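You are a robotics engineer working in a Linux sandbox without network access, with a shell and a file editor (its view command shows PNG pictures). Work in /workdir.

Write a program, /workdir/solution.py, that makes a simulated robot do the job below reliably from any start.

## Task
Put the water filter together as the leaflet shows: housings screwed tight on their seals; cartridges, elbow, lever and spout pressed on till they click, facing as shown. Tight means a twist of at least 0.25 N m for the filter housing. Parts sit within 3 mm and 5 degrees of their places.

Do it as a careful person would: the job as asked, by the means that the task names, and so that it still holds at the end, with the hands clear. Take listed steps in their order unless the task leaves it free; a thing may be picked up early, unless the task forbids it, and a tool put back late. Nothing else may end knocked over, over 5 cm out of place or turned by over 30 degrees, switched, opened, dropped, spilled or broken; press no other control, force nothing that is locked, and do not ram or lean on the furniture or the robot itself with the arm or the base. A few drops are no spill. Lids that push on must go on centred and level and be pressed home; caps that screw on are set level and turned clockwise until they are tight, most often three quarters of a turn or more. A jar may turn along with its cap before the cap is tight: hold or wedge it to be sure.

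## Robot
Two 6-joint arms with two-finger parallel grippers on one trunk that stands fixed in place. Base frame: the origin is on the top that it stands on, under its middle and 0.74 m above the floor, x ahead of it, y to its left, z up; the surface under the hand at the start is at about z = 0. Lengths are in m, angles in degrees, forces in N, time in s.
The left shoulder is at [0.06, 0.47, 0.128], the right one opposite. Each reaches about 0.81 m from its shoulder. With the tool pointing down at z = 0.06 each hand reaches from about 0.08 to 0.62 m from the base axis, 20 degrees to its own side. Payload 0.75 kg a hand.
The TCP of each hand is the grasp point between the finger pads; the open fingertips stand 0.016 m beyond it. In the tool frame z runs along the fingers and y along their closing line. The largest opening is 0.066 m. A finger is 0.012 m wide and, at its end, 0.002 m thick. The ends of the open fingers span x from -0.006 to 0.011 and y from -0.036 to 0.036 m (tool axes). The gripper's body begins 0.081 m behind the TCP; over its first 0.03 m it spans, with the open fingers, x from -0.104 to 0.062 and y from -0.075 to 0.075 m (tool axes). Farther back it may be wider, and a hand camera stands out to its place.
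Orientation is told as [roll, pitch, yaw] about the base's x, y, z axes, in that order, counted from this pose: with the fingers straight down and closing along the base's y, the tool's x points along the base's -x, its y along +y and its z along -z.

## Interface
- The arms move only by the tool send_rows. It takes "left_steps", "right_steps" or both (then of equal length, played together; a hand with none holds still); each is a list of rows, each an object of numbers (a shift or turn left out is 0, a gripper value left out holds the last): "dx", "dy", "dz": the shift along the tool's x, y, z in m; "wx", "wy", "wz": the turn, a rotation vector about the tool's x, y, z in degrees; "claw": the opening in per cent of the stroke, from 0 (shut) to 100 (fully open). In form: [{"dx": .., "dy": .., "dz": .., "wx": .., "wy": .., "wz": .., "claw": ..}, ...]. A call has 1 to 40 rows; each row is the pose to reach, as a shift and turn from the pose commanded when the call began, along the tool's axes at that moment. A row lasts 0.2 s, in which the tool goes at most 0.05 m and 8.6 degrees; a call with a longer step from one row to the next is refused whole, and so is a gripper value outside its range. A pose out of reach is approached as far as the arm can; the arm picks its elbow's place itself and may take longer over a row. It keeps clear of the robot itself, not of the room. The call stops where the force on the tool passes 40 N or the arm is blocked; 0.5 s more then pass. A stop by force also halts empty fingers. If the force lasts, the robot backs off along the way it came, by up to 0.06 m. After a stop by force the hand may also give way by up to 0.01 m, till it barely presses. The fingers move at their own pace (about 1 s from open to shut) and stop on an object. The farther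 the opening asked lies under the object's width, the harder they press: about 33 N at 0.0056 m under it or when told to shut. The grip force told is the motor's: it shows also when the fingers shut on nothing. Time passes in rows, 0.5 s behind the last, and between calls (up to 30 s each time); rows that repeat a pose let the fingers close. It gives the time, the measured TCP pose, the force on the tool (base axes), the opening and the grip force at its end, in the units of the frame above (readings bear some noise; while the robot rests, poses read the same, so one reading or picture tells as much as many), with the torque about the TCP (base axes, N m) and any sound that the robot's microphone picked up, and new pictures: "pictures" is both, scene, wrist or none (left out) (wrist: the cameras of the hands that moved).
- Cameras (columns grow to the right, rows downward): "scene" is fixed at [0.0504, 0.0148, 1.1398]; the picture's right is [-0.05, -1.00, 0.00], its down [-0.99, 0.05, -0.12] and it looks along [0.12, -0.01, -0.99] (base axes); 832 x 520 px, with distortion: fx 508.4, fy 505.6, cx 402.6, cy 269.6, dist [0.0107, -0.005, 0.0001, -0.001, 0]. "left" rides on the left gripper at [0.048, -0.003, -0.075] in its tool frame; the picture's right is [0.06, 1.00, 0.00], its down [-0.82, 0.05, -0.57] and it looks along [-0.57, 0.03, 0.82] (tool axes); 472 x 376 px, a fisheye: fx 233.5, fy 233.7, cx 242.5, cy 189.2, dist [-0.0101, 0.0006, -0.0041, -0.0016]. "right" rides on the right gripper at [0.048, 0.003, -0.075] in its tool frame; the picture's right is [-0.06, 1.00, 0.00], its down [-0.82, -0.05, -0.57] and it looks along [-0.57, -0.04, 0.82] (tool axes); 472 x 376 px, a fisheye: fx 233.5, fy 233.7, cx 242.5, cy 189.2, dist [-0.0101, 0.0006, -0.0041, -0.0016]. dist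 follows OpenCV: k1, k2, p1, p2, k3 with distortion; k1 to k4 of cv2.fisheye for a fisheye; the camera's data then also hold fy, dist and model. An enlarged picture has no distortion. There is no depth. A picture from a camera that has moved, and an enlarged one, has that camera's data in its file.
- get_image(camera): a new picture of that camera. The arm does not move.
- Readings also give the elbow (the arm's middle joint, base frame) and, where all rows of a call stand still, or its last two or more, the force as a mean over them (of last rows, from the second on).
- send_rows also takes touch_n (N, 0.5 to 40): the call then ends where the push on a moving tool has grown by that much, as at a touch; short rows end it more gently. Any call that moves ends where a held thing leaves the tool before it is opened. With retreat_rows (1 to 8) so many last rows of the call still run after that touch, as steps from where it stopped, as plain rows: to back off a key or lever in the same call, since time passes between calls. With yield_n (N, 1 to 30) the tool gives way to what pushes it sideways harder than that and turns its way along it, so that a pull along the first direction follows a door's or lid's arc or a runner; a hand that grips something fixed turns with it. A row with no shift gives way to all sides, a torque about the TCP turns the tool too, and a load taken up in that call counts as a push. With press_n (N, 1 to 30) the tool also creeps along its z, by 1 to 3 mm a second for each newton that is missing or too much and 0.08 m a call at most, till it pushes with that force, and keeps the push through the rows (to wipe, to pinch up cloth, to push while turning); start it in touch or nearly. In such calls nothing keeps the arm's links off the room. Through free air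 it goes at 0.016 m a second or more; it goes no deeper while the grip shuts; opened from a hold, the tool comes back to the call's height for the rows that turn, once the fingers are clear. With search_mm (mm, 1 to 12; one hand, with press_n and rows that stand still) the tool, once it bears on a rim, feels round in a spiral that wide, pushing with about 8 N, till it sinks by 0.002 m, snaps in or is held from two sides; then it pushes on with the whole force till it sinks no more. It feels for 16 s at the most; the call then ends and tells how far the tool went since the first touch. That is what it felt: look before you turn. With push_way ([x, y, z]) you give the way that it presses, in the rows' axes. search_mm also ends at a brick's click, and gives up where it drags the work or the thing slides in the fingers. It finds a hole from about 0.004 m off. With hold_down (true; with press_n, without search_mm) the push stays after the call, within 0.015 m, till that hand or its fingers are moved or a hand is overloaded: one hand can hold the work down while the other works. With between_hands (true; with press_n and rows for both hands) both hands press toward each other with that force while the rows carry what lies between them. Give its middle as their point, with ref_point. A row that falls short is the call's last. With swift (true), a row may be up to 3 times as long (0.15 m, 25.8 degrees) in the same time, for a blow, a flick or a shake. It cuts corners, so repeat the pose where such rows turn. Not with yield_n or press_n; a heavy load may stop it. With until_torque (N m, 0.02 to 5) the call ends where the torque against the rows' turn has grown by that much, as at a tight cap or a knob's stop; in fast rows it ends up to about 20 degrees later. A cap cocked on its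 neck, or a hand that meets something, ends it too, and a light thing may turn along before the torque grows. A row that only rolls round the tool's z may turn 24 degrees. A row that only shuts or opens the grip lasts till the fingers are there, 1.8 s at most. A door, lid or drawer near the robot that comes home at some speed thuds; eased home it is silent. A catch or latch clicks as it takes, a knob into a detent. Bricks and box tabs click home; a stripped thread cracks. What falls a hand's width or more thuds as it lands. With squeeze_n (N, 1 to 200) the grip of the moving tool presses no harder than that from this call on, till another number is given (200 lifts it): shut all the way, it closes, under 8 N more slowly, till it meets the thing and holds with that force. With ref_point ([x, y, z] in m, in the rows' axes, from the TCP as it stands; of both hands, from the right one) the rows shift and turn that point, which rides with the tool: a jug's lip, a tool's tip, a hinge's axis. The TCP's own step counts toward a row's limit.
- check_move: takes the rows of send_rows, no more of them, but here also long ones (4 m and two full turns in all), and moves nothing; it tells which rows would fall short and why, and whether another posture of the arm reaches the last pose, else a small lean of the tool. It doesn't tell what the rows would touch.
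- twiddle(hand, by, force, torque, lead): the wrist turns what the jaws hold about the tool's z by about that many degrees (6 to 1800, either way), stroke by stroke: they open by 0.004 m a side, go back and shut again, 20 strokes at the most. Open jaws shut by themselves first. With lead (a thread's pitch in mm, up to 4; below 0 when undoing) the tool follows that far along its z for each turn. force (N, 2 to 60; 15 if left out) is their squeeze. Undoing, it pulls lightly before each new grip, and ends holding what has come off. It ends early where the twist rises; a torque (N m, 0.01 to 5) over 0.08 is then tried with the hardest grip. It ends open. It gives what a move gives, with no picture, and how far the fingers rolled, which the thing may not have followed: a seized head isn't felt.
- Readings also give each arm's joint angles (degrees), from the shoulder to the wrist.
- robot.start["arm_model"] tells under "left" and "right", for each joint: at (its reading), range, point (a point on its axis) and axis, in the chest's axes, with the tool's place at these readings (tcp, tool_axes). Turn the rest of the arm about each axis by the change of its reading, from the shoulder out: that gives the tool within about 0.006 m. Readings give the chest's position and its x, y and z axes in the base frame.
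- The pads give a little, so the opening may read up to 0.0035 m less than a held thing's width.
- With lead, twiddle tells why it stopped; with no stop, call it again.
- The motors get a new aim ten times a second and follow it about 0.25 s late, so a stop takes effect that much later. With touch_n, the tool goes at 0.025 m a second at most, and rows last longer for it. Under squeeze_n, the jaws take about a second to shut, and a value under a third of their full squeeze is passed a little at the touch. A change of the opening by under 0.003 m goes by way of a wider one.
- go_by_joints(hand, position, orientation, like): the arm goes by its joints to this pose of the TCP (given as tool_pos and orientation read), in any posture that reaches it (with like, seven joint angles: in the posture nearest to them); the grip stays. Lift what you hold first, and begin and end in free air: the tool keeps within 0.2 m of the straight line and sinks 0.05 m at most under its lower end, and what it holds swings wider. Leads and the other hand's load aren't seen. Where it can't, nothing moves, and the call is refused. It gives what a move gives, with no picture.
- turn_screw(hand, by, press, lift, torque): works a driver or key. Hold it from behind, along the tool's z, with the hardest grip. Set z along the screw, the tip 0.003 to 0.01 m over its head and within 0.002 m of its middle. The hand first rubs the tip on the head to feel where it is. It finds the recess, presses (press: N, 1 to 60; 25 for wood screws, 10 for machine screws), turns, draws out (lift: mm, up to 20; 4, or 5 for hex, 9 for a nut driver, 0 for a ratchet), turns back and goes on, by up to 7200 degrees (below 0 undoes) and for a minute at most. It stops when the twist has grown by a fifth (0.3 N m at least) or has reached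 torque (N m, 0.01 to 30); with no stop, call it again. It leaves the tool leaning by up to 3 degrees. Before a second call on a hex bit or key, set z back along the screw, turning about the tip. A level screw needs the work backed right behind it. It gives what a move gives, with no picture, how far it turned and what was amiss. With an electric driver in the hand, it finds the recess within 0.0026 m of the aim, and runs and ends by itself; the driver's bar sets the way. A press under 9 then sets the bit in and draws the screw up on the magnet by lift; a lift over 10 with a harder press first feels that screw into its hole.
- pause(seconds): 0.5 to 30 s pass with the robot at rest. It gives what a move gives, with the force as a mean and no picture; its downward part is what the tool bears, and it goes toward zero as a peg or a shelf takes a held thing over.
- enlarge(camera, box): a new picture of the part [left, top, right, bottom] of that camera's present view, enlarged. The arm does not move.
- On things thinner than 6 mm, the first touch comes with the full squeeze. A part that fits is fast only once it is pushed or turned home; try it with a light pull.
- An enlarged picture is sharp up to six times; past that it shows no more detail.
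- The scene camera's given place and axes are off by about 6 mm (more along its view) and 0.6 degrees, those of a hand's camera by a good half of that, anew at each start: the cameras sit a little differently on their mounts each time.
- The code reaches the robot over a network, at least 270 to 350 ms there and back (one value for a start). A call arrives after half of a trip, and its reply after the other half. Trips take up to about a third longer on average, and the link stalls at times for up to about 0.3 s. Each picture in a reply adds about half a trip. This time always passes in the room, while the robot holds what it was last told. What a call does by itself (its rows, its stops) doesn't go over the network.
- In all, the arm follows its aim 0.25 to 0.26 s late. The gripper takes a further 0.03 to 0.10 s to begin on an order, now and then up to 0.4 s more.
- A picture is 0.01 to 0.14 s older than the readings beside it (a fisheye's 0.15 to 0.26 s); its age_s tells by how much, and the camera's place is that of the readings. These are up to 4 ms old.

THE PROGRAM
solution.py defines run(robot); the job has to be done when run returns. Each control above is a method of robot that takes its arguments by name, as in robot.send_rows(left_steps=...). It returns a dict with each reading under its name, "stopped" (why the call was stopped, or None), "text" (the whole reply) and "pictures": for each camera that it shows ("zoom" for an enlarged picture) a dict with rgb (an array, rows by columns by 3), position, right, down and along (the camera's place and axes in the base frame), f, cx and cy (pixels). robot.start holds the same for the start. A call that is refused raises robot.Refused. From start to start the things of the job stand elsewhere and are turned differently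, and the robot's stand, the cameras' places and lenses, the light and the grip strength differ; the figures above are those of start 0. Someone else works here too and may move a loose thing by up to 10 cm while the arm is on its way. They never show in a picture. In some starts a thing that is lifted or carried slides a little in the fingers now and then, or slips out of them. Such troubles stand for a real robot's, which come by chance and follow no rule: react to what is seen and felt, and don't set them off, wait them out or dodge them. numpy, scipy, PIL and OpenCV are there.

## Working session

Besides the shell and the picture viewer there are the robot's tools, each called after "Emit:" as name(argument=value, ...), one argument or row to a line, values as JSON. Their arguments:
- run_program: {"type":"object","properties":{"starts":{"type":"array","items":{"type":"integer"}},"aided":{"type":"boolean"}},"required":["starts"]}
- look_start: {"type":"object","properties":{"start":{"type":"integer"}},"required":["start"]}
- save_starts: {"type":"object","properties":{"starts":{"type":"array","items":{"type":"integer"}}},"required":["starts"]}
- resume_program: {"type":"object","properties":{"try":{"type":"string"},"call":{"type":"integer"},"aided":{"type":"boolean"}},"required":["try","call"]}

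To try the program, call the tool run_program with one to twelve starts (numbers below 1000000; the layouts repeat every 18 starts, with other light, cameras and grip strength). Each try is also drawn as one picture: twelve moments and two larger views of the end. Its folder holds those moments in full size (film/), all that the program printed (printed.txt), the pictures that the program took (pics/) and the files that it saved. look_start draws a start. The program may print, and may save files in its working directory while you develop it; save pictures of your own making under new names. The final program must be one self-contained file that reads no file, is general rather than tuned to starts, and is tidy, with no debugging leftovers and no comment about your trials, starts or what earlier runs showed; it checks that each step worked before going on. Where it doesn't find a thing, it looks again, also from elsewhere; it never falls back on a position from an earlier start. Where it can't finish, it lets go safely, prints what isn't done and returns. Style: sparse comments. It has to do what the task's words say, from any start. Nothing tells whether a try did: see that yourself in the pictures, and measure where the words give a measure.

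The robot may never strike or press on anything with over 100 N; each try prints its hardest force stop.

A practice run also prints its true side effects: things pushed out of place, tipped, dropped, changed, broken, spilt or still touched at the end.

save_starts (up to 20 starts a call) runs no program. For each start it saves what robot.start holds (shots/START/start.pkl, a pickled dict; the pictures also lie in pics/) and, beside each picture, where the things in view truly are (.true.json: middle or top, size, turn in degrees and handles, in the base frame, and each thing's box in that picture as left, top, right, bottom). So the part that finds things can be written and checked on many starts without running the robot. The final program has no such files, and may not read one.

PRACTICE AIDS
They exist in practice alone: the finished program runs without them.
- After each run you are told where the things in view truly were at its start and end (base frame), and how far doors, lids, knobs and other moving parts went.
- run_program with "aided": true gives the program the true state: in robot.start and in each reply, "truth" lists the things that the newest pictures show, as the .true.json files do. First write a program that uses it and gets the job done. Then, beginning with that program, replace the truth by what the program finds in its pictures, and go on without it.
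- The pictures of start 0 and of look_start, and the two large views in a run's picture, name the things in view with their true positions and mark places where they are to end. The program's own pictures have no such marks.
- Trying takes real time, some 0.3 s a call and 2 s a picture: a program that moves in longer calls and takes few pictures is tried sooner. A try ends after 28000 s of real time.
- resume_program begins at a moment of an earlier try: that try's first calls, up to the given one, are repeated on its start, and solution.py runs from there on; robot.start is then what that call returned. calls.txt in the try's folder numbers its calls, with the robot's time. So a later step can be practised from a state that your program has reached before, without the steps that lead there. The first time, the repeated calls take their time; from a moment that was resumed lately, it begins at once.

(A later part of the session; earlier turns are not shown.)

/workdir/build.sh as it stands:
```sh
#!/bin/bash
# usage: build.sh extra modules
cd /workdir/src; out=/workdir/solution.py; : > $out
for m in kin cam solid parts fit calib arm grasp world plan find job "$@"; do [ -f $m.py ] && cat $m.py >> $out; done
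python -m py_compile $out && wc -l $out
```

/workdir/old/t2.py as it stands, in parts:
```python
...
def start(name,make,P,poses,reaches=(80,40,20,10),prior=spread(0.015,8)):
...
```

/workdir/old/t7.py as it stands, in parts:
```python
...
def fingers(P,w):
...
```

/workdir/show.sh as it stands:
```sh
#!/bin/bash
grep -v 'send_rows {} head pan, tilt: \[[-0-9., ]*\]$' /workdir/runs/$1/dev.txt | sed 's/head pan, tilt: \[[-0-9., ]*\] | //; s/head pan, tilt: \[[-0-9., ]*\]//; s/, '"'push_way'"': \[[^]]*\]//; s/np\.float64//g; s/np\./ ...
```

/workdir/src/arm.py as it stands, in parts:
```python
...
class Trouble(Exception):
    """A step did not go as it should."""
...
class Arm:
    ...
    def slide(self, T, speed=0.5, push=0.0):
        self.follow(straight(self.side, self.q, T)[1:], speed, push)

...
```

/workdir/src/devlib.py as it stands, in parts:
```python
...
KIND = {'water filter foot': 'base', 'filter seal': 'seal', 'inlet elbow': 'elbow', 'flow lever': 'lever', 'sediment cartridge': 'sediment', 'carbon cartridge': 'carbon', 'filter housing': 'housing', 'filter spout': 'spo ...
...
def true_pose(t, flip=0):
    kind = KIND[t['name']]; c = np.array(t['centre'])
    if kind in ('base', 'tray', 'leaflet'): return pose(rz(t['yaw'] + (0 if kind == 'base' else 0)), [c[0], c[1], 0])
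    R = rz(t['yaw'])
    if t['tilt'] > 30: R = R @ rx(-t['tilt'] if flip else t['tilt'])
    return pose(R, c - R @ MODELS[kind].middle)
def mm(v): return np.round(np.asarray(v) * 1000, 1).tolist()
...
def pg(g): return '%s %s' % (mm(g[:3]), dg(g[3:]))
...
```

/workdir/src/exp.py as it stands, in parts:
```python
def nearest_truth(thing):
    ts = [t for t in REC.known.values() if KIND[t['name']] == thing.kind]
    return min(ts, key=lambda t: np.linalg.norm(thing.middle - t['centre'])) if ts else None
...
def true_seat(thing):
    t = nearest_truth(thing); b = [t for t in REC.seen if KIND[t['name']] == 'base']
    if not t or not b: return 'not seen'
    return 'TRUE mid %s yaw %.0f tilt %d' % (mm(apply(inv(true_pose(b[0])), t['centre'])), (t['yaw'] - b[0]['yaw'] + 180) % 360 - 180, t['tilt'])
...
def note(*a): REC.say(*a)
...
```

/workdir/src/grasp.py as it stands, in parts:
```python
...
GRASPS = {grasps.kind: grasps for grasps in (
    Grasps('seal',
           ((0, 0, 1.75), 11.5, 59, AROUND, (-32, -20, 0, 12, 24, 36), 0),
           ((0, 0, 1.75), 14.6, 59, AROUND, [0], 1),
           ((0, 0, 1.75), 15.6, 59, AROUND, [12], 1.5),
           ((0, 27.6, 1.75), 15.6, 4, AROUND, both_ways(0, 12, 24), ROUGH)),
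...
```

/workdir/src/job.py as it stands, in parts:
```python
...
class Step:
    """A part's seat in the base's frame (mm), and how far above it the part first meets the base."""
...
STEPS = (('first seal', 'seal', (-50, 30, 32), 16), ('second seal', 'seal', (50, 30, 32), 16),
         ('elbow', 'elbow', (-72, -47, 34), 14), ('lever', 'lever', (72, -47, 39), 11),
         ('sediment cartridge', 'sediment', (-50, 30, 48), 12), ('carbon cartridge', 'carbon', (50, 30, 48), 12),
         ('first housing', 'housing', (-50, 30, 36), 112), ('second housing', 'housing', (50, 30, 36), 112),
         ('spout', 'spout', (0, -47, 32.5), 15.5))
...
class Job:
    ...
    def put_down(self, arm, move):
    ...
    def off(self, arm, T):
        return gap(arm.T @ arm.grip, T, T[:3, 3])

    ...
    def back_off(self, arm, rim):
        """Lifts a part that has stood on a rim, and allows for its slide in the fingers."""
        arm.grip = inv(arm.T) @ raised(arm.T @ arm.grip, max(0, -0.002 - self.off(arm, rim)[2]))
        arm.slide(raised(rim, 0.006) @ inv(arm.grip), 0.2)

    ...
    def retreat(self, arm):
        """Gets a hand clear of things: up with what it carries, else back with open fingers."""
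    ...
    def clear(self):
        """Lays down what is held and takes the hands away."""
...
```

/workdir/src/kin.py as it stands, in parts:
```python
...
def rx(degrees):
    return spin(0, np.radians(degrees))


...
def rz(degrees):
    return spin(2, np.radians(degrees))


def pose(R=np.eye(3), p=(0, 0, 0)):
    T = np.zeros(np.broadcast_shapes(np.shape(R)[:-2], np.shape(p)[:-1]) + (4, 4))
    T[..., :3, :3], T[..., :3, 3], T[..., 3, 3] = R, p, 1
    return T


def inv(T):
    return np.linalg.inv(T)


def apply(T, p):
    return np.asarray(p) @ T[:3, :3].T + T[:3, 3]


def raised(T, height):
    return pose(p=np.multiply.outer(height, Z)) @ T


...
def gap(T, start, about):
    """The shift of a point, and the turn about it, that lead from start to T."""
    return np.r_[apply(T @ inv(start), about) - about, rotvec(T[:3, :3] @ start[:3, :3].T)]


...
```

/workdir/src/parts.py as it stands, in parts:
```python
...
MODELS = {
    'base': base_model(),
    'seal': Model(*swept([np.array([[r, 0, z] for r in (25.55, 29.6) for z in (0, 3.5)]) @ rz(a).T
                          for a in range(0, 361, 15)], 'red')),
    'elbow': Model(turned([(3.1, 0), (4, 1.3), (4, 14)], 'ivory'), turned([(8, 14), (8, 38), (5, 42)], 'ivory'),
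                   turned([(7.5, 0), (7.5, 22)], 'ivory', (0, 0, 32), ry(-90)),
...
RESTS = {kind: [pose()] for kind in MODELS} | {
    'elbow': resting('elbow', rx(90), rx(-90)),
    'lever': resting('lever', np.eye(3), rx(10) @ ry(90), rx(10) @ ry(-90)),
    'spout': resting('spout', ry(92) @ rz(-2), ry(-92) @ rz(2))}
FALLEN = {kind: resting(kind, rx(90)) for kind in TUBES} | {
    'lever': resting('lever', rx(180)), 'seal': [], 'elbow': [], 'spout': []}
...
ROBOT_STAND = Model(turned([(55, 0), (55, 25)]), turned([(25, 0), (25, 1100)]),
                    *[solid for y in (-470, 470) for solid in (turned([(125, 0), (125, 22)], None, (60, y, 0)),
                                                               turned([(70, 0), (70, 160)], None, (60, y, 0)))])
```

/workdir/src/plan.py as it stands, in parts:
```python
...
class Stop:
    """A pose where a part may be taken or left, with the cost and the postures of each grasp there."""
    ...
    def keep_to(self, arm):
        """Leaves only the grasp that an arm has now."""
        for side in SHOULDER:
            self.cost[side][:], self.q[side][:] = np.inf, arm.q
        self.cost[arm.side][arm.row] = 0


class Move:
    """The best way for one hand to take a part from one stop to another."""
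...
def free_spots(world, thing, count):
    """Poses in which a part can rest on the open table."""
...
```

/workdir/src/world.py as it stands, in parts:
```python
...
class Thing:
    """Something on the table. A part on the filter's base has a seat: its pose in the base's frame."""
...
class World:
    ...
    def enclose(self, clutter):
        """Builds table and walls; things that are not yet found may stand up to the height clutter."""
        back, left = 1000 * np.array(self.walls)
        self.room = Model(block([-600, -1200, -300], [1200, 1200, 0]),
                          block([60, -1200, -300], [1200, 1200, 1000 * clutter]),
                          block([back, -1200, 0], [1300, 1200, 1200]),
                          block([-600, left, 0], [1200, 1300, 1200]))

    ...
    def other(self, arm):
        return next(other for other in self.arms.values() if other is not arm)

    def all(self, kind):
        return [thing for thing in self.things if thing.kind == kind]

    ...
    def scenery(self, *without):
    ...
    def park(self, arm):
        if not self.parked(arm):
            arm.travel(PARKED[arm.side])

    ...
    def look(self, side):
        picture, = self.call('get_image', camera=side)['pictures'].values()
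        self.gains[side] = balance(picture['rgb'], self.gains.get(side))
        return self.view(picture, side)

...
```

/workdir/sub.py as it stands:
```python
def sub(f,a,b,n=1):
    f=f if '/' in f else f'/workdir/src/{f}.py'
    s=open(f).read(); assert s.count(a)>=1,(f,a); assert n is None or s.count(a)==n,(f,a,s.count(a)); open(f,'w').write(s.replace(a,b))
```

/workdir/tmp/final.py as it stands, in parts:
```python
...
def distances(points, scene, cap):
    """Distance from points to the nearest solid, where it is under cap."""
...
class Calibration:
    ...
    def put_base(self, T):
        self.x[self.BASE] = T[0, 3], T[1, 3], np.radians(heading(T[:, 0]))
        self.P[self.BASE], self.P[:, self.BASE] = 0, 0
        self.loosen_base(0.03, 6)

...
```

```bash
cd /workdir && cat > e4.py <<'EOF'
from sub import sub
sub('job', '''            step.thing.seat = None
            self.back_off(arm, raised(goal, step.entry))
''', '')
sub('job', '''    def back_off(self, arm, rim):
        """Lifts a part that has stood on a rim, and allows for its slide in the fingers."""
        arm.grip = inv(arm.T) @ raised(arm.T @ arm.grip, max(0, -0.002 - self.off(arm, rim)[2]))
        arm.slide(raised(rim, 0.006) @ inv(arm.grip), 0.2)

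''', '')
sub('job', '''            self.back_off(arm, raised(aim, entry))
''', '''            slid = max(0, entry - 0.002 - self.off(arm, aim)[2])
            arm.grip = inv(arm.T) @ raised(arm.T @ arm.grip, slid)
            arm.slide(raised(aim, entry + 0.006) @ inv(arm.grip), 0.2)
''')
sub('find', '''    for order, bold, sunk in ((1, 1, 0), (-1, 1, 0), (1, 2, 8), (-1, 2, 8), (1, 3, 18), (-1, 3, -10), (-1, 3, 18)):
''', '''    for order, bold, sunk in ((1, 1, 0), (-1, 1, 0), (1, 2, 8), (-1, 2, 8), (1, 2, -10), (1, 3, 18), (-1, 3, 18),
                              (-1, 3, -10), (1, 2, -22)):
''')
sub('plan', '''def free_spots(world, thing, count):
    """Poses in which a part can rest on the open table."""
    scene, found, rests = [(ROBOT_STAND, pose()), *world.scenery(thing)], [], 2 * RESTS[thing.kind] + FALLEN[thing.kind]
''', '''def free_spots(world, thing, count, rests=None):
    """Poses in which a part can rest on the open table."""
    scene, found = [(ROBOT_STAND, pose()), *world.scenery(thing)], []
    rests = rests or 2 * RESTS[thing.kind] + FALLEN[thing.kind]
''')
sub('job', '''    def bring(self, step):''', '''    def lay_aside(self, arm):
        """Puts the held part down where there is room; upright, if the hand cannot lay it down."""
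        world, thing = self.world, arm.held
        here, scene = Stop(world, thing, thing.T), [(ROBOT_STAND, pose()), *world.scenery(thing)]
        here.keep_to(arm)
        for rests in (None, [pose()]):
            stops = [Stop(world, thing, T, 0.04, -40 * distances(T[None, :3, 3], scene, [0.15])[0], False, True)
                     for T in free_spots(world, thing, 40, rests)]
            move = min((Move(thing, here, stop) for stop in stops), key=lambda move: move.cost)
            if move.cost < np.inf:
                world.spot = move.end.T[:3, 3]
                return self.put_down(arm, move)
        raise Trouble('there is no place to put the %s down' % thing.kind)

    def bring(self, step):''')
sub('job', '''                if arm.held:
                    here = Stop(world, arm.held, arm.held.T)
                    here.keep_to(arm)
                    moves = [Move(arm.held, here, Stop(world, arm.held, T, wary=False, rough=True))
                             for T in free_spots(world, arm.held, 60)]
                    for move in sorted((move for move in moves if move.cost < np.inf), key=lambda move: move.cost)[:1]:
                        self.put_down(arm, move)
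                world.park(arm)
''', '''                if arm.held:
                    self.lay_aside(arm)
                world.park(arm)
''')
sub('job', '''        for arm in world.arms.values():
            try:
                self.retreat(arm)
                if arm.held:
                    self.lay_aside(arm)
''', '''        for arm in sorted(world.arms.values(), key=lambda arm: bool(arm.held)):
            try:
                self.retreat(arm)
                if arm.held:
                    self.lay_aside(arm)
''')
sub('job', '''                    for arm in world.arms.values():
                        world.park(arm)
                    take_stock(world, [world.spot, world.calibration.base()[:3, 3]])
''', '''                    for arm in sorted(world.arms.values(), key=lambda arm: bool(arm.held)):
                        if arm.held and attempt % 3 == 0:
                            self.lay_aside(arm)
                        world.park(arm)
                    take_stock(world, [world.spot, world.calibration.base()[:3, 3]])
''')
EOF
python e4.py && cat > src/exp6.py <<'EOF'
def dev_steps(steps): return steps[-1:]
def seat_all(world):
    for step in [Step(*s) for s in STEPS[:-1]]:
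        thing = Thing(step.kind, world.calibration.base() @ step.seat); thing.seat = step.seat; world.things.append(thing)
_fb = find_base
def find_base(world):
    world.robot.get_image(camera='scene')
    ts = list(REC.known.values())
    b = [t for t in ts if KIND[t['name']] == 'base'][0]
    world.things.append(Thing('base', true_pose(b))); world.calibration.put_base(true_pose(b))
    if any(KIND[t['name']] == 'housing' and t['centre'][2] > 0.1 for t in ts): seat_all(world)
_ts = take_stock
def take_stock(world, spots=()):
    if spots: return _ts(world, spots)
    done = any(t.seat is not None for t in world.things)
    for arm in world.arms.values(): world.park(arm)
    world.robot.get_image(camera='scene')
    for t in REC.known.values():
        kind = KIND[t['name']]
        if kind in ('tray', 'leaflet', 'spout') or not done and kind != 'base':
            if kind == 'spout': T = pose(rz(t['yaw'])) @ pose(rx(2)); T = pose(p=t['centre'] - apply(T, MODELS[kind].middle)) @ T
            else: T = true_pose(t)
            world.things.append(Thing(kind, T))
    if not world.all('leaflet'): world.things.append(Thing('leaflet', pose(rz(-90), (0.565, -0.031, 0))))
    world.walls = (0.66, 0.58)
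    if not world.all('spout'): _ts(world)
    if not done: seat_all(world)
    world.enclose(0)
Job.holds = lambda self, step: True
_measure = Job.measure
MISS = []
def _m(self, arm, step, socket, slip, thorough):
    base = _measure(self, arm, step, socket, slip, thorough)
    t = nearest_truth(arm.held); b = [t for t in REC.seen if KIND[t['name']] == 'base']
    if t and b: note('    ERR', mm(apply(inv(base), arm.held.middle) - apply(inv(true_pose(b[0])), t['centre'])), 'slid', pg(gap(inv(arm.grip), GRASPS[arm.held.kind].G[arm.row, 0], arm.pinch)))
    return pose(p=MISS[0]) @ base if MISS else base
Job.measure = _m
ATTEMPTS = 3
EOF
cat > src/exp7.py <<'EOF'
_p7 = Job.prepare
def _p(self):
    _p7(self); rng = np.random.default_rng(int(abs(REC.start['left_tool_pos'][0]) * 1e4))
    MISS.append(rz(rng.uniform(0, 360)) @ X * 0.0045)
Job.prepare = _p
_gi = Job.goes_in
def _g(self, arm, aim, entry):
    r = _gi(self, arm, aim, entry); self.world.look(self.world.other(arm).side)
    note('    IN?', r, 'forced' if MISS else '', true_seat(arm.held), 'grip', REC.forces[arm.side + '_grasp_force']); MISS.clear()
    return r
Job.goes_in = _g
EOF
./build.sh devlib exp exp6 exp7
```

```text
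2304 /workdir/solution.py
```

Emit:
run_program(
  starts=[107,88,101,67,87,104,105,112],
  aided=true,
)

```text
start 107: the program ran to its end; ended at 255 s after 106 calls; force stops 0; side effects: none; picture: runs/031_start107/film.png
truly, at the start (base frame, m): water filter foot middle [0.199, -0.02, 0.03], turned -64.0 degrees; filter seal middle [0.22, 0.33, 0.015], turned 90.0 degrees; filter seal middle [0.22, 0.22, 0.015], turned 90.0 degrees; inlet elbow middle [0.148, 0.291, 0.012], turned -75.0 degrees; flow lever middle [0.403, -0.147, 0.012], turned -180.0 degrees; sediment cartridge middle [0.344, 0.448, 0.05], turned -140.0 degrees; carbon cartridge middle [0.418, -0.076, 0.05], turned -8.0 degrees; filter housing middle [0.405, 0.027, 0.072], turned 157.0 degrees; filter housing middle [0.231, -0.267, 0.076], turned -153.0 degrees; filter spout middle [0.35, -0.393, 0.088], turned -105.0 degrees; filter leaflet middle [0.565, -0.031, 0.133], turned -90.0 degrees; grey cartridge tray middle [0.295, 0.275, 0.01], turned -90.0 degrees; grey housing tray middle [0.288, -0.376, 0.01], turned -105.0 degrees
truly, at the end (base frame, m): water filter foot middle [0.199, -0.02, 0.03], turned -64.0 degrees; filter seal middle [0.22, 0.33, 0.015], turned 90.0 degrees; filter seal middle [0.22, 0.22, 0.015], turned 90.0 degrees; inlet elbow middle [0.148, 0.291, 0.012], turned -75.0 degrees; flow lever middle [0.403, -0.147, 0.012], turned -180.0 degrees; sediment cartridge middle [0.344, 0.448, 0.05], turned -140.0 degrees; carbon cartridge middle [0.418, -0.076, 0.05], turned -8.0 degrees; filter housing middle [0.405, 0.027, 0.072], turned 157.0 degrees; filter housing middle [0.231, -0.267, 0.076], turned -153.0 degrees; filter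 spout middle [0.132, -0.053, 0.117], turned -64.0 degrees; grey housing tray middle [0.287, -0.376, 0.01], turned -105.0 degrees; grey cartridge tray middle [0.295, 0.275, 0.01], turned -90.0 degrees
The filter is put together.

start 88: the program ran to its end; ended at 260 s after 112 calls; force stops 0; side effects: none; picture: runs/031_start88/film.png
truly, at the start (base frame, m): water filter foot middle [0.202, 0.022, 0.03], turned 38.0 degrees; filter seal middle [0.193, 0.395, 0.015], turned 94.0 degrees; filter seal middle [0.199, 0.286, 0.015], turned 94.0 degrees; inlet elbow middle [0.495, 0.314, 0.008], turned 32.0 degrees; flow lever middle [0.23, -0.21, 0.016], turned -165.0 degrees; sediment cartridge middle [0.425, 0.108, 0.05], turned -179.0 degrees; carbon cartridge middle [0.381, -0.03, 0.05], turned 38.0 degrees; filter housing middle [0.082, -0.23, 0.072], turned 51.0 degrees; filter housing middle [0.249, -0.378, 0.076], turned -18.0 degrees; filter spout middle [0.36, -0.305, 0.088], turned -90.0 degrees; filter leaflet middle [0.575, 0.01, 0.133], turned -90.0 degrees; grey housing tray middle [0.295, -0.305, 0.01], turned -90.0 degrees; grey cartridge tray middle [0.271, 0.345, 0.01], turned -86.0 degrees
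truly, at the end (base frame, m): water filter foot middle [0.202, 0.022, 0.03], turned 38.0 degrees; filter seal middle [0.193, 0.395, 0.015], turned 94.0 degrees; filter seal middle [0.199, 0.286, 0.015], turned 94.0 degrees; inlet elbow middle [0.495, 0.314, 0.008], turned 32.0 degrees; flow lever middle [0.23, -0.21, 0.016], turned -165.0 degrees; sediment cartridge middle [0.425, 0.108, 0.05], turned -179.0 degrees; carbon cartridge middle [0.381, -0.03, 0.05], turned 38.0 degrees; filter housing middle [0.082, -0.23, 0.072], turned 51.0 degrees; filter housing middle [0.248, -0.378, 0.076], turned -18.0 degrees; filter spout middle [0.248, -0.036, 0.117], turned 38.0 degrees; grey cartridge tray middle [0.271, 0.345, 0.01], turned -86.0 degrees; grey housing tray middle [0.294, -0.305, 0.01], turned -90.0 degrees
The filter is put together.

start 101: the program ran to its end; ended at 374 s after 167 calls; force stops 0; side effects: none; picture: runs/031_start101/film.png
truly, at the start (base frame, m): water filter foot middle [0.387, 0.112, 0.03], turned 175.0 degrees; filter seal middle [0.266, 0.428, 0.015], turned 90.0 degrees; filter seal middle [0.265, 0.318, 0.015], turned 90.0 degrees; inlet elbow middle [0.347, 0.311, 0.012], turned -33.0 degrees; flow lever middle [0.117, -0.065, 0.012], turned -94.0 degrees; sediment cartridge middle [0.628, 0.366, 0.05], turned 39.0 degrees; carbon cartridge middle [0.191, 0.045, 0.05], turned -92.0 degrees; filter housing middle [0.221, -0.204, 0.076], turned 178.0 degrees; filter housing middle [0.244, -0.33, 0.076], turned -129.0 degrees; filter spout middle [0.373, -0.291, 0.088], turned -100.0 degrees; grey cartridge tray middle [0.34, 0.372, 0.01], turned -90.0 degrees; grey housing tray middle [0.309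, -0.28, 0.01], turned -100.0 degrees; filter leaflet middle [0.625, 0.06, 0.133], turned -90.0 degrees
truly, at the end (base frame, m): water filter foot middle [0.387, 0.112, 0.03], turned 175.0 degrees; filter seal middle [0.266, 0.428, 0.015], turned 90.0 degrees; filter seal middle [0.265, 0.318, 0.015], turned 90.0 degrees; inlet elbow middle [0.347, 0.311, 0.012], turned -33.0 degrees; flow lever middle [0.117, -0.065, 0.012], turned -94.0 degrees; sediment cartridge middle [0.628, 0.366, 0.05], turned 39.0 degrees; carbon cartridge middle [0.191, 0.045, 0.05], turned -92.0 degrees; filter housing middle [0.22, -0.204, 0.076], turned 177.0 degrees; filter housing middle [0.244, -0.33, 0.076], turned -129.0 degrees; filter spout middle [0.394, 0.187, 0.117], turned 173.0 degrees; grey cartridge tray middle [0.34, 0.372, 0.01], turned -90.0 degrees; grey housing tray middle [0.309, -0.28, 0.01], turned -100.0 degrees
The filter is put together.

start 67: the program ran to its end; ended at 258 s after 104 calls; force stops 0; side effects: none; picture: runs/031_start67/film.png
truly, at the start (base frame, m): water filter foot middle [0.335, 0.051, 0.03], turned -95.0 degrees; filter seal middle [0.27, 0.43, 0.015], turned 90.0 degrees; filter seal middle [0.27, 0.32, 0.015], turned 90.0 degrees; inlet elbow middle [0.482, 0.138, 0.008], turned -154.0 degrees; flow lever middle [0.206, 0.039, 0.012], turned 61.0 degrees; sediment cartridge middle [0.59, 0.338, 0.05], turned 112.0 degrees; carbon cartridge middle [0.319, 0.57, 0.05], turned -108.0 degrees; filter housing middle [0.329, -0.352, 0.076], turned -153.0 degrees; filter housing middle [0.156, -0.113, 0.072], turned 64.0 degrees; filter spout middle [0.421, -0.255, 0.088], turned -93.0 degrees;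 grey housing tray middle [0.357, -0.252, 0.01], turned -93.0 degrees; grey cartridge tray middle [0.345, 0.375, 0.01], turned -90.0 degrees
truly, at the end (base frame, m): water filter foot middle [0.335, 0.051, 0.03], turned -95.0 degrees; filter seal middle [0.27, 0.43, 0.015], turned 90.0 degrees; filter seal middle [0.27, 0.32, 0.015], turned 90.0 degrees; inlet elbow middle [0.482, 0.138, 0.008], turned -154.0 degrees; flow lever middle [0.206, 0.039, 0.012], turned 61.0 degrees; sediment cartridge middle [0.59, 0.338, 0.05], turned 112.0 degrees; carbon cartridge middle [0.319, 0.57, 0.05], turned -108.0 degrees; filter housing middle [0.328, -0.353, 0.076], turned -153.0 degrees; filter housing middle [0.156, -0.113, 0.072], turned 64.0 degrees; filter spout middle [0.261, 0.057, 0.117], turned -95.0 degrees; grey cartridge tray middle [0.345, 0.375, 0.01], turned -90.0 degrees; grey housing tray middle [0.356, -0.252, 0.01], turned -93.0 degrees
The filter is put together.

start 87: the program ran to its end; ended at 252 s after 95 calls; force stops 0; side effects: none; picture: runs/031_start87/film.png
truly, at the start (base frame, m): water filter foot middle [0.284, 0.088, 0.03], turned 180.0 degrees; filter seal middle [0.255, 0.524, 0.015], turned 91.0 degrees; filter seal middle [0.256, 0.414, 0.015], turned 91.0 degrees; inlet elbow middle [0.476, 0.165, 0.008], turned 34.0 degrees; flow lever middle [0.469, -0.016, 0.012], turned -161.0 degrees; sediment cartridge middle [0.358, 0.508, 0.054], turned -89.0 degrees; carbon cartridge middle [0.427, 0.251, 0.05], turned 180.0 degrees; filter housing middle [0.166, -0.155, 0.072], turned 20.0 degrees; filter housing middle [0.541, -0.217, 0.072], turned 96.0 degrees; filter spout middle [0.382,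 -0.262, 0.088], turned -100.0 degrees; grey cartridge tray middle [0.331, 0.47, 0.01], turned -89.0 degrees; grey housing tray middle [0.318, -0.251, 0.01], turned -100.0 degrees; filter leaflet middle [0.625, 0.11, 0.133], turned -90.0 degrees
truly, at the end (base frame, m): water filter foot middle [0.284, 0.088, 0.03], turned 180.0 degrees; filter seal middle [0.255, 0.524, 0.015], turned 91.0 degrees; filter seal middle [0.256, 0.414, 0.015], turned 91.0 degrees; inlet elbow middle [0.476, 0.165, 0.008], turned 34.0 degrees; flow lever middle [0.469, -0.016, 0.012], turned -161.0 degrees; sediment cartridge middle [0.358, 0.508, 0.054], turned -89.0 degrees; carbon cartridge middle [0.427, 0.251, 0.05], turned 180.0 degrees; filter housing middle [0.166, -0.155, 0.072], turned 20.0 degrees; filter housing middle [0.541, -0.217, 0.072], turned 96.0 degrees; filter spout middle [0.284, 0.162, 0.117], turned -180.0 degrees; grey cartridge tray middle [0.331, 0.47, 0.01], turned -89.0 degrees; grey housing tray middle [0.319, -0.25, 0.01], turned -100.0 degrees
The filter is put together.

start 104: the program ran to its end; ended at 269 s after 110 calls; force stops 0; side effects: none; picture: runs/031_start104/film.png
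truly, at the start (base frame, m): water filter foot middle [0.228, 0.029, 0.03], turned -75.0 degrees; filter seal middle [0.289, 0.412, 0.015], turned 94.0 degrees; filter seal middle [0.297, 0.303, 0.015], turned 94.0 degrees; inlet elbow middle [0.469, 0.103, 0.008], turned 166.0 degrees; flow lever middle [0.188, -0.304, 0.012], turned -2.0 degrees; sediment cartridge middle [0.418, 0.376, 0.054], turned 26.0 degrees; carbon cartridge middle [0.425, 0.026, 0.05], turned 14.0 degrees; filter housing middle [0.151, -0.186, 0.072], turned -15.0 degrees; filter housing middle [0.425, -0.104, 0.072], turned -83.0 degrees; filter spout middle [0.421, -0.318, 0.088], turned -88.0 degrees; grey housing tray middle [0.357, -0.32, 0.01], turned -88.0 degrees; filter leaflet middle [0.625, 0.01, 0.133], turned -90.0 degrees; grey cartridge tray middle [0.368, 0.363, 0.01], turned -86.0 degrees
truly, at the end (base frame, m): water filter foot middle [0.228, 0.029, 0.03], turned -75.0 degrees; filter seal middle [0.289, 0.412, 0.015], turned 94.0 degrees; filter seal middle [0.297, 0.303, 0.015], turned 94.0 degrees; inlet elbow middle [0.469, 0.103, 0.008], turned 166.0 degrees; flow lever middle [0.188, -0.304, 0.012], turned -2.0 degrees; sediment cartridge middle [0.418, 0.376, 0.054], turned 26.0 degrees; carbon cartridge middle [0.425, 0.026, 0.05], turned 14.0 degrees; filter housing middle [0.151, -0.186, 0.072], turned -15.0 degrees; filter housing middle [0.425, -0.104, 0.072], turned -83.0 degrees; filter spout middle [0.156, 0.009, 0.117], turned -74.0 degrees; grey cartridge tray middle [0.368, 0.363, 0.01], turned -86.0 degrees; grey housing tray middle [0.356, -0.32, 0.01], turned -89.0 degrees
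The filter is put together.

start 105: the program ran to its end; ended at 309 s after 128 calls; force stops 0; side effects: none; picture: runs/031_start105/film.png
truly, at the start (base frame, m): water filter foot middle [0.284, 0.088, 0.03], turned 180.0 degrees; filter seal middle [0.255, 0.524, 0.015], turned 91.0 degrees; filter seal middle [0.256, 0.414, 0.015], turned 91.0 degrees; inlet elbow middle [0.476, 0.165, 0.008], turned 34.0 degrees; flow lever middle [0.469, -0.016, 0.012], turned -161.0 degrees; sediment cartridge middle [0.358, 0.508, 0.054], turned -89.0 degrees; carbon cartridge middle [0.427, 0.251, 0.05], turned 180.0 degrees; filter housing middle [0.166, -0.155, 0.072], turned 20.0 degrees; filter housing middle [0.541, -0.217, 0.072], turned 96.0 degrees; filter spout middle [0.382, -0.262, 0.088], turned -100.0 degrees; grey housing tray middle [0.318, -0.251, 0.01], turned -100.0 degrees; filter leaflet middle [0.625, 0.11, 0.133], turned -90.0 degrees; grey cartridge tray middle [0.331, 0.47, 0.01], turned -89.0 degrees
truly, at the end (base frame, m): water filter foot middle [0.284, 0.088, 0.03], turned 180.0 degrees; filter seal middle [0.255, 0.524, 0.015], turned 91.0 degrees; filter seal middle [0.256, 0.414, 0.015], turned 91.0 degrees; inlet elbow middle [0.476, 0.165, 0.008], turned 34.0 degrees; flow lever middle [0.469, -0.016, 0.012], turned -161.0 degrees; sediment cartridge middle [0.358, 0.508, 0.054], turned -89.0 degrees; carbon cartridge middle [0.427, 0.251, 0.05], turned 180.0 degrees; filter housing middle [0.166, -0.155, 0.072], turned 20.0 degrees; filter housing middle [0.541, -0.217, 0.072], turned 96.0 degrees; filter spout middle [0.285, 0.162, 0.117], turned 180.0 degrees; grey cartridge tray middle [0.331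, 0.47, 0.01], turned -89.0 degrees; grey housing tray middle [0.319, -0.25, 0.01], turned -100.0 degrees
The filter is put together.

start 112: the program ran to its end; ended at 1049 s after 415 calls; force stops 0; side effects: none; picture: runs/031_start112/film.png
truly, at the start (base frame, m): water filter foot middle [0.315, -0.034, 0.03], turned -92.0 degrees; filter seal middle [0.202, 0.372, 0.015], turned 88.0 degrees; filter seal middle [0.198, 0.262, 0.015], turned 88.0 degrees; inlet elbow middle [0.302, 0.192, 0.013], turned -176.0 degrees; flow lever middle [0.19, -0.354, 0.016], turned 163.0 degrees; sediment cartridge middle [0.461, 0.338, 0.05], turned 107.0 degrees; carbon cartridge middle [0.179, 0.051, 0.05], turned 107.0 degrees; filter housing middle [0.489, -0.298, 0.072], turned -104.0 degrees; filter housing middle [0.215, -0.22, 0.076], turned 57.0 degrees; filter spout middle [0.351, -0.314, 0.088], turned -93.0 degrees; filter leaflet middle [0.575, 0.01, 0.133], turned -90.0 degrees; grey housing tray middle [0.286, -0.31, 0.01], turned -93.0 degrees; grey cartridge tray middle [0.275, 0.314, 0.01], turned -92.0 degrees
truly, at the end (base frame, m): water filter foot middle [0.314, -0.034, 0.03], turned -91.0 degrees; filter seal middle [0.202, 0.372, 0.015], turned 88.0 degrees; filter seal middle [0.198, 0.262, 0.015], turned 88.0 degrees; inlet elbow middle [0.302, 0.192, 0.013], turned -176.0 degrees; flow lever middle [0.188, -0.354, 0.016], turned 163.0 degrees; sediment cartridge middle [0.461, 0.338, 0.05], turned 107.0 degrees; carbon cartridge middle [0.179, 0.051, 0.05], turned 107.0 degrees; filter housing middle [0.489, -0.298, 0.072], turned -104.0 degrees; filter housing middle [0.214, -0.221, 0.076], turned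 56.0 degrees; filter spout middle [0.24, -0.032, 0.117], turned -92.0 degrees; grey housing tray middle [0.284, -0.311, 0.01], turned -94.0 degrees; grey cartridge tray middle [0.275, 0.314, 0.01], turned -92.0 degrees
spout: the spout slipped out of the fingers
spout: the spout is not where it was
The filter is put together.
```

```bash
cd /workdir; for r in runs/031_start*; do echo == $r; ./show.sh $(basename $r) | grep -E 'PLAN|match|ERR|lowered|IN\?|press|TROUBLE|DONE|Error|STROKE' | cut -c1-170 | sed -E "s/ T \[[^]]*\]//; s/\['[-0-9',]*'\] //"; done
```

```text
== runs/031_start101
[22 65s] PLAN spout right False 7.04 row 376 lean 60 32 yaw -17
[50 128s] PLAN spout left True 5.91 row 376 lean 34 60 yaw -60
[71 190s]   match 9 0.76 ['0.66/130','0.85/211','0.73/284']
[71 190s]     ERR [-0.5,0.0,-1.4] slid [1.9,0.4,-0.2] [1.7,-0.2,0.1]
[84 210s]   match 9 0.72 ['0.67/153','0.78/240','0.44/217','0.68/252','0.70/275']
[84 210s]     ERR [0.3,-0.9,-2.0] slid [1.1,-0.0,-1.6] [0.2,0.1,0.9]
[87 230s]   lowered 0 [0.8,-3.1,13.7] [-1.0,-0.5,-0.2] F [0,-1,9] []
[88 232s]   lowered 1 [0.1,-3.0,13.5] [-0.9,-0.1,0.2] F [-1,2,8] []
[89 232s]     IN? False forced TRUE mid [-28.1,-57.7,131.0] yaw -59 tilt 0 grip 26.9
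[101 243s]   match 9 0.68 ['0.36/188','0.54/238','0.49/181','0.67/269','0.38/222']
[101 243s]     ERR [0.6,-0.2,-2.3] slid [1.6,-0.7,-1.5] [0.5,-1.1,-0.2]
[114 267s]   match 9 0.71 ['0.47/187','0.59/215','0.28/178','0.45/115','0.48/184']
[114 267s]     ERR [0.9,-1.0,-1.6] slid [1.0,-0.5,-1.9] [0.7,-0.9,-0.3]
[118 286s]   lowered 0 [0.2,-0.3,8.3] [0.1,-0.1,-0.2] F [1,-1,4] []
[119 287s]   lowered 0 [0.0,-0.2,5.0] [-0.1,-0.1,-0.1] F [3,-1,4] []
[120 287s]     IN? True  TRUE mid [-23.8,-60.3,122.0] yaw -60 tilt 1 grip 26.8
[126 292s]   match 14 0.78 ['0.58/476','0.54/158']
[126 292s] STROKE left 0 60 1.9
[145 337s]   match 1 0.83 ['0.83/402']
[145 337s] STROKE left 0 5 1.9
[160 361s]   press 2 [-0.2,-5.4,2.1] [-1.0,-0.1,-0.1] F [-7,5,1] ['snap']
[164 365s]   match 1 0.85 ['0.85/419']
[164 365s] DONE spout
== runs/031_start104
[23 71s] PLAN spout right True 0.61 row 0 lean 2 0 yaw 0
[44 110s]   match 9 0.69 ['0.50/84','0.50/221','0.35/213']
[44 110s]     ERR [-0.8,-0.2,-1.9] slid [0.3,1.3,1.8] [2.9,-0.0,2.5]
[57 129s]   match 9 0.74 ['0.57/107','0.64/243','0.50/215','0.71/296','0.52/281']
[57 129s]     ERR [-1.1,0.1,-1.2] slid [0.1,1.0,0.9] [2.6,-0.3,3.2]
[63 151s]   lowered 0 [0.7,1.4,14.9] [0.5,-0.2,-0.3] F [4,18,6] []
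[64 154s]   lowered 1 [2.5,2.1,14.7] [0.9,-0.4,-0.3] F [-3,-9,5] []
[65 154s]     IN? False forced TRUE mid [2.1,-77.2,131.0] yaw 1 tilt 1 grip 24.6
[77 165s]   match 9 0.73 ['0.68/221','0.79/310','0.75/104','0.83/284','0.51/280']
[77 165s]     ERR [-0.6,-0.6,0.3] slid [-0.0,1.8,0.2] [3.2,-0.3,3.3]
[93 202s]   match 9 0.74 ['0.63/103','0.69/269','0.46/231','0.73/257','0.52/277']
[93 202s]     ERR [-0.8,0.2,-0.4] slid [-0.2,1.6,0.3] [3.6,-0.4,3.2]
[97 224s]   lowered 0 [1.0,0.2,8.2] [0.2,-0.0,-0.4] F [0,5,4] []
[98 226s]   lowered 0 [0.4,-0.2,2.8] [-0.2,0.0,-0.1] F [1,4,4] []
[99 226s]     IN? True  TRUE mid [0.9,-73.8,118.0] yaw 1 tilt 1 grip 25.0
[100 228s]   press 2 [0.4,0.3,1.5] [0.0,-0.3,-0.1] F [2,5,13] ['snap']
[106 232s]   match 14 0.77 ['0.68/351','0.51/290']
[106 232s] DONE spout
== runs/031_start105
[23 70s] PLAN spout right True 3.62 row 115 lean 29 30 yaw -0
[43 113s]   match 9 0.78 ['0.63/198','0.78/335','0.65/146']
[43 113s]     ERR [0.6,1.7,-0.0] slid [-1.8,-1.7,-0.8] [0.5,-1.6,-0.1]
[59 146s]   match 9 0.74 ['0.60/199','0.65/314','0.38/130','0.28/275','0.56/114']
[59 146s]     ERR [0.9,0.4,0.1] slid [-2.1,-1.2,0.1] [1.0,-1.6,-0.3]
[65 168s]   lowered 0 [0.0,0.6,15.6] [0.4,-0.1,0.0] F [9,28,6] []
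[66 171s]   lowered 1 [0.4,2.6,15.4] [1.1,-0.6,0.1] F [6,19,15] []
[67 171s]     IN? False forced TRUE mid [-4.0,-75.0,131.0] yaw 0 tilt 1 grip 32.3
[79 184s]   match 9 0.72 ['0.54/135','0.58/260','0.53/216','0.62/257','0.49/128']
[79 184s]     ERR [0.8,0.9,-1.0] slid [-1.8,-1.0,0.9] [1.6,-1.5,0.1]
[92 212s]   match 9 0.75 ['0.54/324','0.86/303','0.42/149','0.30/272','0.59/165']
[92 212s]     ERR [0.8,2.0,0.8] slid [-1.8,-2.0,-0.1] [1.4,-1.1,0.1]
[98 234s]   lowered 0 [1.4,1.6,15.3] [0.7,-0.3,-0.3] F [8,27,7] []
[99 237s]   lowered 1 [1.4,0.5,15.2] [0.6,-0.4,-0.1] F [3,12,14] []
[100 237s]     IN? False  TRUE mid [-1.0,-76.0,131.0] yaw 0 tilt 1 grip 32.0
[112 253s]   match 9 0.71 ['0.49/126','0.50/265','0.27/283','0.32/248','0.65/123']
[112 253s]     ERR [0.5,1.0,-0.2] slid [-2.2,-1.9,1.0] [2.3,-1.4,0.1]
[116 274s]   lowered 0 [-0.0,-0.6,6.4] [-0.3,0.2,-0.4] F [8,29,4] []
[117 276s]   lowered 0 [-0.1,-0.2,4.2] [0.1,0.1,-0.2] F [7,24,4] []
[118 276s]     IN? True  TRUE mid [-1.0,-75.0,120.0] yaw 0 tilt 0 grip 32.0
[119 280s]   press 2 [0.5,-0.5,0.6] [0.3,-0.2,-0.2] F [-7,-26,-2] ['snap']
[125 284s]   match 14 0.74 ['0.52/462','0.50/371']
[125 284s] DONE spout
== runs/031_start107
[23 78s] PLAN spout right True 0.79 row 0 lean 2 0 yaw 0
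[41 112s]   match 9 0.74 ['0.66/105','0.61/260','0.37/247']
[41 112s]     ERR [0.1,-1.0,-1.2] slid [1.2,6.2,5.1] [2.5,-0.6,1.0]
[56 134s]   match 9 0.67 ['0.57/115','0.64/260','0.40/116','0.58/230','0.37/268']
[56 134s]     ERR [0.1,-1.5,-1.6] slid [2.2,6.3,5.0] [2.6,0.0,-0.4]
[60 155s]   lowered 0 [2.7,1.7,11.9] [0.5,-0.6,-0.1] F [2,7,15] []
[61 156s]   lowered 1 [2.5,1.8,11.8] [0.5,-0.4,-0.2] F [2,9,14] []
[62 156s]     IN? False forced TRUE mid [0.2,-70.2,130.0] yaw 0 tilt 2 grip 21.8
[74 168s]   match 9 0.72 ['0.58/103','0.70/254','0.46/235','0.78/275','0.62/212']
[74 168s]     ERR [0.2,1.0,0.0] slid [3.1,7.4,1.2] [1.2,0.2,0.1]
[91 204s]   match 9 0.75 ['0.65/253','0.75/269','0.45/94','0.36/284','0.29/262']
[91 204s]     ERR [-0.2,0.6,0.6] slid [2.7,7.7,1.4] [1.1,0.6,0.0]
[94 223s]   lowered 0 [0.7,-0.2,8.9] [-0.1,-0.1,-0.2] F [0,2,4] []
[95 225s]   lowered 0 [0.5,0.0,4.7] [-0.2,-0.0,-0.1] F [0,1,4] []
[96 225s]     IN? True  TRUE mid [0.3,-74.7,120.0] yaw 0 tilt 0 grip 22.4
[97 227s]   press 2 [1.2,0.9,1.4] [0.3,-0.1,0.1] F [1,6,18] ['snap']
[103 232s]   match 14 0.82 ['0.69/388','0.58/203']
[103 232s] DONE spout
== runs/031_start112
[22 67s] PLAN spout right True 0.24 row 0 lean 2 0 yaw 0
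[34 92s] TROUBLE the spout slipped out of the fingers
[173 430s] PLAN spout right True 5.96 row 371 lean 17 75 yaw 120
[181 449s] TROUBLE the spout is not where it was
[330 856s] PLAN spout right True 8.52 row 381 lean 34 60 yaw 120
[351 907s]   match 9 0.75 ['0.69/146','0.87/272','0.67/212']
[351 907s]     ERR [0.4,0.3,-1.3] slid [0.1,0.8,-2.0] [1.1,-2.4,-0.6]
[363 928s]   match 9 0.72 ['0.72/171','0.84/277','0.37/187','0.81/260','0.63/191']
[363 928s]     ERR [-0.7,-0.4,1.3] slid [0.7,0.4,-4.1] [0.1,-2.1,-1.5]
[366 945s]   lowered 0 [0.8,3.2,15.7] [0.6,-0.5,0.6] F [-1,0,11] []
[367 947s]   lowered 1 [-2.2,3.4,6.5] [0.5,0.4,0.1] F [0,4,5] []
[368 949s]   lowered 0 [-1.9,3.4,4.4] [0.5,0.4,0.1] F [-2,4,4] []
[369 949s]     IN? True forced TRUE mid [26.1,-32.1,118.0] yaw 122 tilt 1 grip 33.2
[375 953s]   match 14 0.69 ['0.69/319','0.42/164']
[375 953s] STROKE right 14 -121 1.9
[395 1008s]   match 1 0.87 ['0.87/293']
[395 1008s] STROKE right 3 -4 1.8
[409 1036s]   press 2 [5.7,1.5,1.6] [0.6,-0.8,-0.2] F [-7,-9,0] ['snap']
[413 1040s]   match 1 0.82 ['0.82/413']
[413 1040s] DONE spout
== runs/031_start67
[22 66s] PLAN spout right True 1.79 row 20 lean 26 24 yaw 0
[41 99s]   match 9 0.72 ['0.63/171','0.78/270','0.43/320']
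[41 99s]     ERR [-0.3,0.9,1.3] slid [-1.4,-1.5,-0.8] [-0.7,-0.7,-4.9]
[55 131s]   match 9 0.77 ['0.81/112','0.87/256','0.48/192','0.64/263','0.46/146']
[55 131s]     ERR [0.9,0.6,-0.0] slid [-1.5,-0.3,-0.8] [-1.5,0.0,-6.1]
[60 152s]   lowered 0 [-0.2,1.3,15.7] [0.5,-0.5,-0.1] F [6,23,8] []
[61 155s]   lowered 1 [0.0,1.7,15.7] [0.7,-0.6,0.3] F [0,0,11] []
[62 155s]     IN? False forced TRUE mid [-1.8,-71.4,130.0] yaw 0 tilt 1 grip 33.7
[74 170s]   match 9 0.75 ['0.59/171','0.73/248','0.39/115','0.38/238','0.38/315']
[74 170s]     ERR [0.1,0.0,0.1] slid [-1.2,0.0,-1.7] [-2.5,-1.0,-6.5]
[87 195s]   match 9 0.75 ['0.49/113','0.48/224','0.49/195','0.53/247','0.31/329']
[87 195s]     ERR [0.4,-0.2,0.1] slid [-1.4,0.2,-1.2] [-1.6,-0.6,-6.2]
[92 221s]   lowered 0 [0.4,0.6,8.9] [0.2,-0.0,-0.2] F [6,19,3] []
[93 222s]   lowered 0 [0.5,1.0,5.8] [0.2,-0.1,-0.0] F [7,24,5] []
[94 222s]     IN? True  TRUE mid [-0.5,-74.3,121.0] yaw 0 tilt 1 grip 33.0
[95 226s]   press 2 [0.3,0.6,2.0] [0.1,-0.4,-0.1] F [-1,-7,8] ['snap']
[101 232s]   match 1 0.84 ['0.81/260','0.87/322']
[101 232s] DONE spout
== runs/031_start87
[23 69s] PLAN spout right True 3.66 row 115 lean 29 30 yaw -0
[47 118s]   match 9 0.76 ['0.58/191','0.73/327','0.61/175']
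[47 118s]     ERR [0.1,0.8,-0.0] slid [0.0,0.0,-0.3] [1.2,-1.8,-0.7]
[60 150s]   match 9 0.73 ['0.58/193','0.66/305','0.32/88','0.43/255','0.63/132']
[60 150s]     ERR [1.1,0.6,-0.3] slid [0.2,0.4,-0.5] [1.7,-1.6,-0.8]
[66 174s]   lowered 0 [1.5,2.0,15.6] [0.6,-0.5,0.2] F [6,24,9] []
[67 177s]   lowered 1 [2.4,0.6,15.3] [0.5,-0.6,0.0] F [-6,-19,3] []
[68 177s]     IN? False forced TRUE mid [-5.0,-76.0,130.0] yaw 0 tilt 1 grip 32.8
[80 195s]   match 9 0.70 ['0.49/100','0.50/243','0.51/322','0.68/269','0.59/144']
[80 195s]     ERR [0.0,-0.4,-1.1] slid [0.5,0.7,1.0] [2.1,-0.8,-0.4]
[82 214s]   lowered 0 [-0.2,-0.1,7.2] [-0.2,-0.2,0.0] F [8,30,4] []
[83 216s]   lowered 0 [-0.4,-0.1,3.2] [-0.1,-0.3,-0.1] F [9,29,5] []
[84 216s]     IN? True  TRUE mid [0.0,-74.0,120.0] yaw 0 tilt 0 grip 33.1
[85 219s]   press 2 [-1.1,0.4,0.7] [0.1,-0.2,0.2] F [7,26,7] []
[86 222s]   press 5 [-0.0,0.2,-0.5] [-0.1,0.2,0.0] F [3,15,18] ['snap']
[92 226s]   match 14 0.78 ['0.50/436','0.52/345']
[92 226s] DONE spout
== runs/031_start88
[22 67s] PLAN spout right True 1.04 row 14 lean 2 0 yaw 0
[41 102s]   match 9 0.68 ['0.60/153','0.76/295','0.56/150']
[41 102s]     ERR [-5.2,-0.4,-3.6] slid [0.4,0.4,7.3] [-3.6,-6.4,3.9]
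[53 123s]   match 9 0.72 ['0.48/117','0.53/230','0.54/111','0.64/244','0.59/169']
[53 123s]     ERR [-0.8,-0.8,-1.6] slid [1.0,0.4,3.9] [-5.1,-2.2,-0.9]
[65 150s]   match 9 0.78 ['0.62/141','0.83/273','0.37/138','0.80/280','0.51/177']
[65 150s]     ERR [-0.7,0.5,1.2] slid [1.2,0.4,1.7] [-6.0,-2.1,-0.7]
[67 166s]   lowered 0 [1.7,2.8,15.5] [1.0,-0.6,0.3] F [5,12,21] []
[68 168s]   lowered 1 [1.6,0.8,15.3] [0.6,-0.6,-0.1] F [-4,-13,9] []
[69 168s]     IN? False forced TRUE mid [4.4,-70.7,130.0] yaw 1 tilt 1 grip 25.3
[81 182s]   match 9 0.77 ['0.72/103','0.70/264','0.44/84','0.67/167','0.61/172']
[81 182s]     ERR [-0.5,-0.8,-1.1] slid [0.7,0.3,3.4] [-6.3,-1.8,-1.1]
[94 210s]   match 9 0.75 ['0.66/79','0.88/173','0.62/140','0.82/258','0.67/185']
[94 210s]     ERR [-0.2,0.1,-0.7] slid [0.3,0.6,2.4] [-7.3,-2.0,-1.2]
[100 232s]   lowered 0 [1.4,0.6,5.9] [-0.3,-0.0,-0.2] F [8,19,4] []
[101 234s]   lowered 0 [0.6,0.5,2.9] [-0.3,-0.2,0.0] F [4,12,-1] []
[102 234s]     IN? True  TRUE mid [0.5,-74.0,118.0] yaw 0 tilt 0 grip 25.0
[103 236s]   press 2 [1.2,0.9,1.2] [0.4,-0.3,-0.1] F [5,19,7] ['snap']
[109 241s]   match 14 0.80 ['0.36/271','0.55/244']
[109 241s] DONE spout
```

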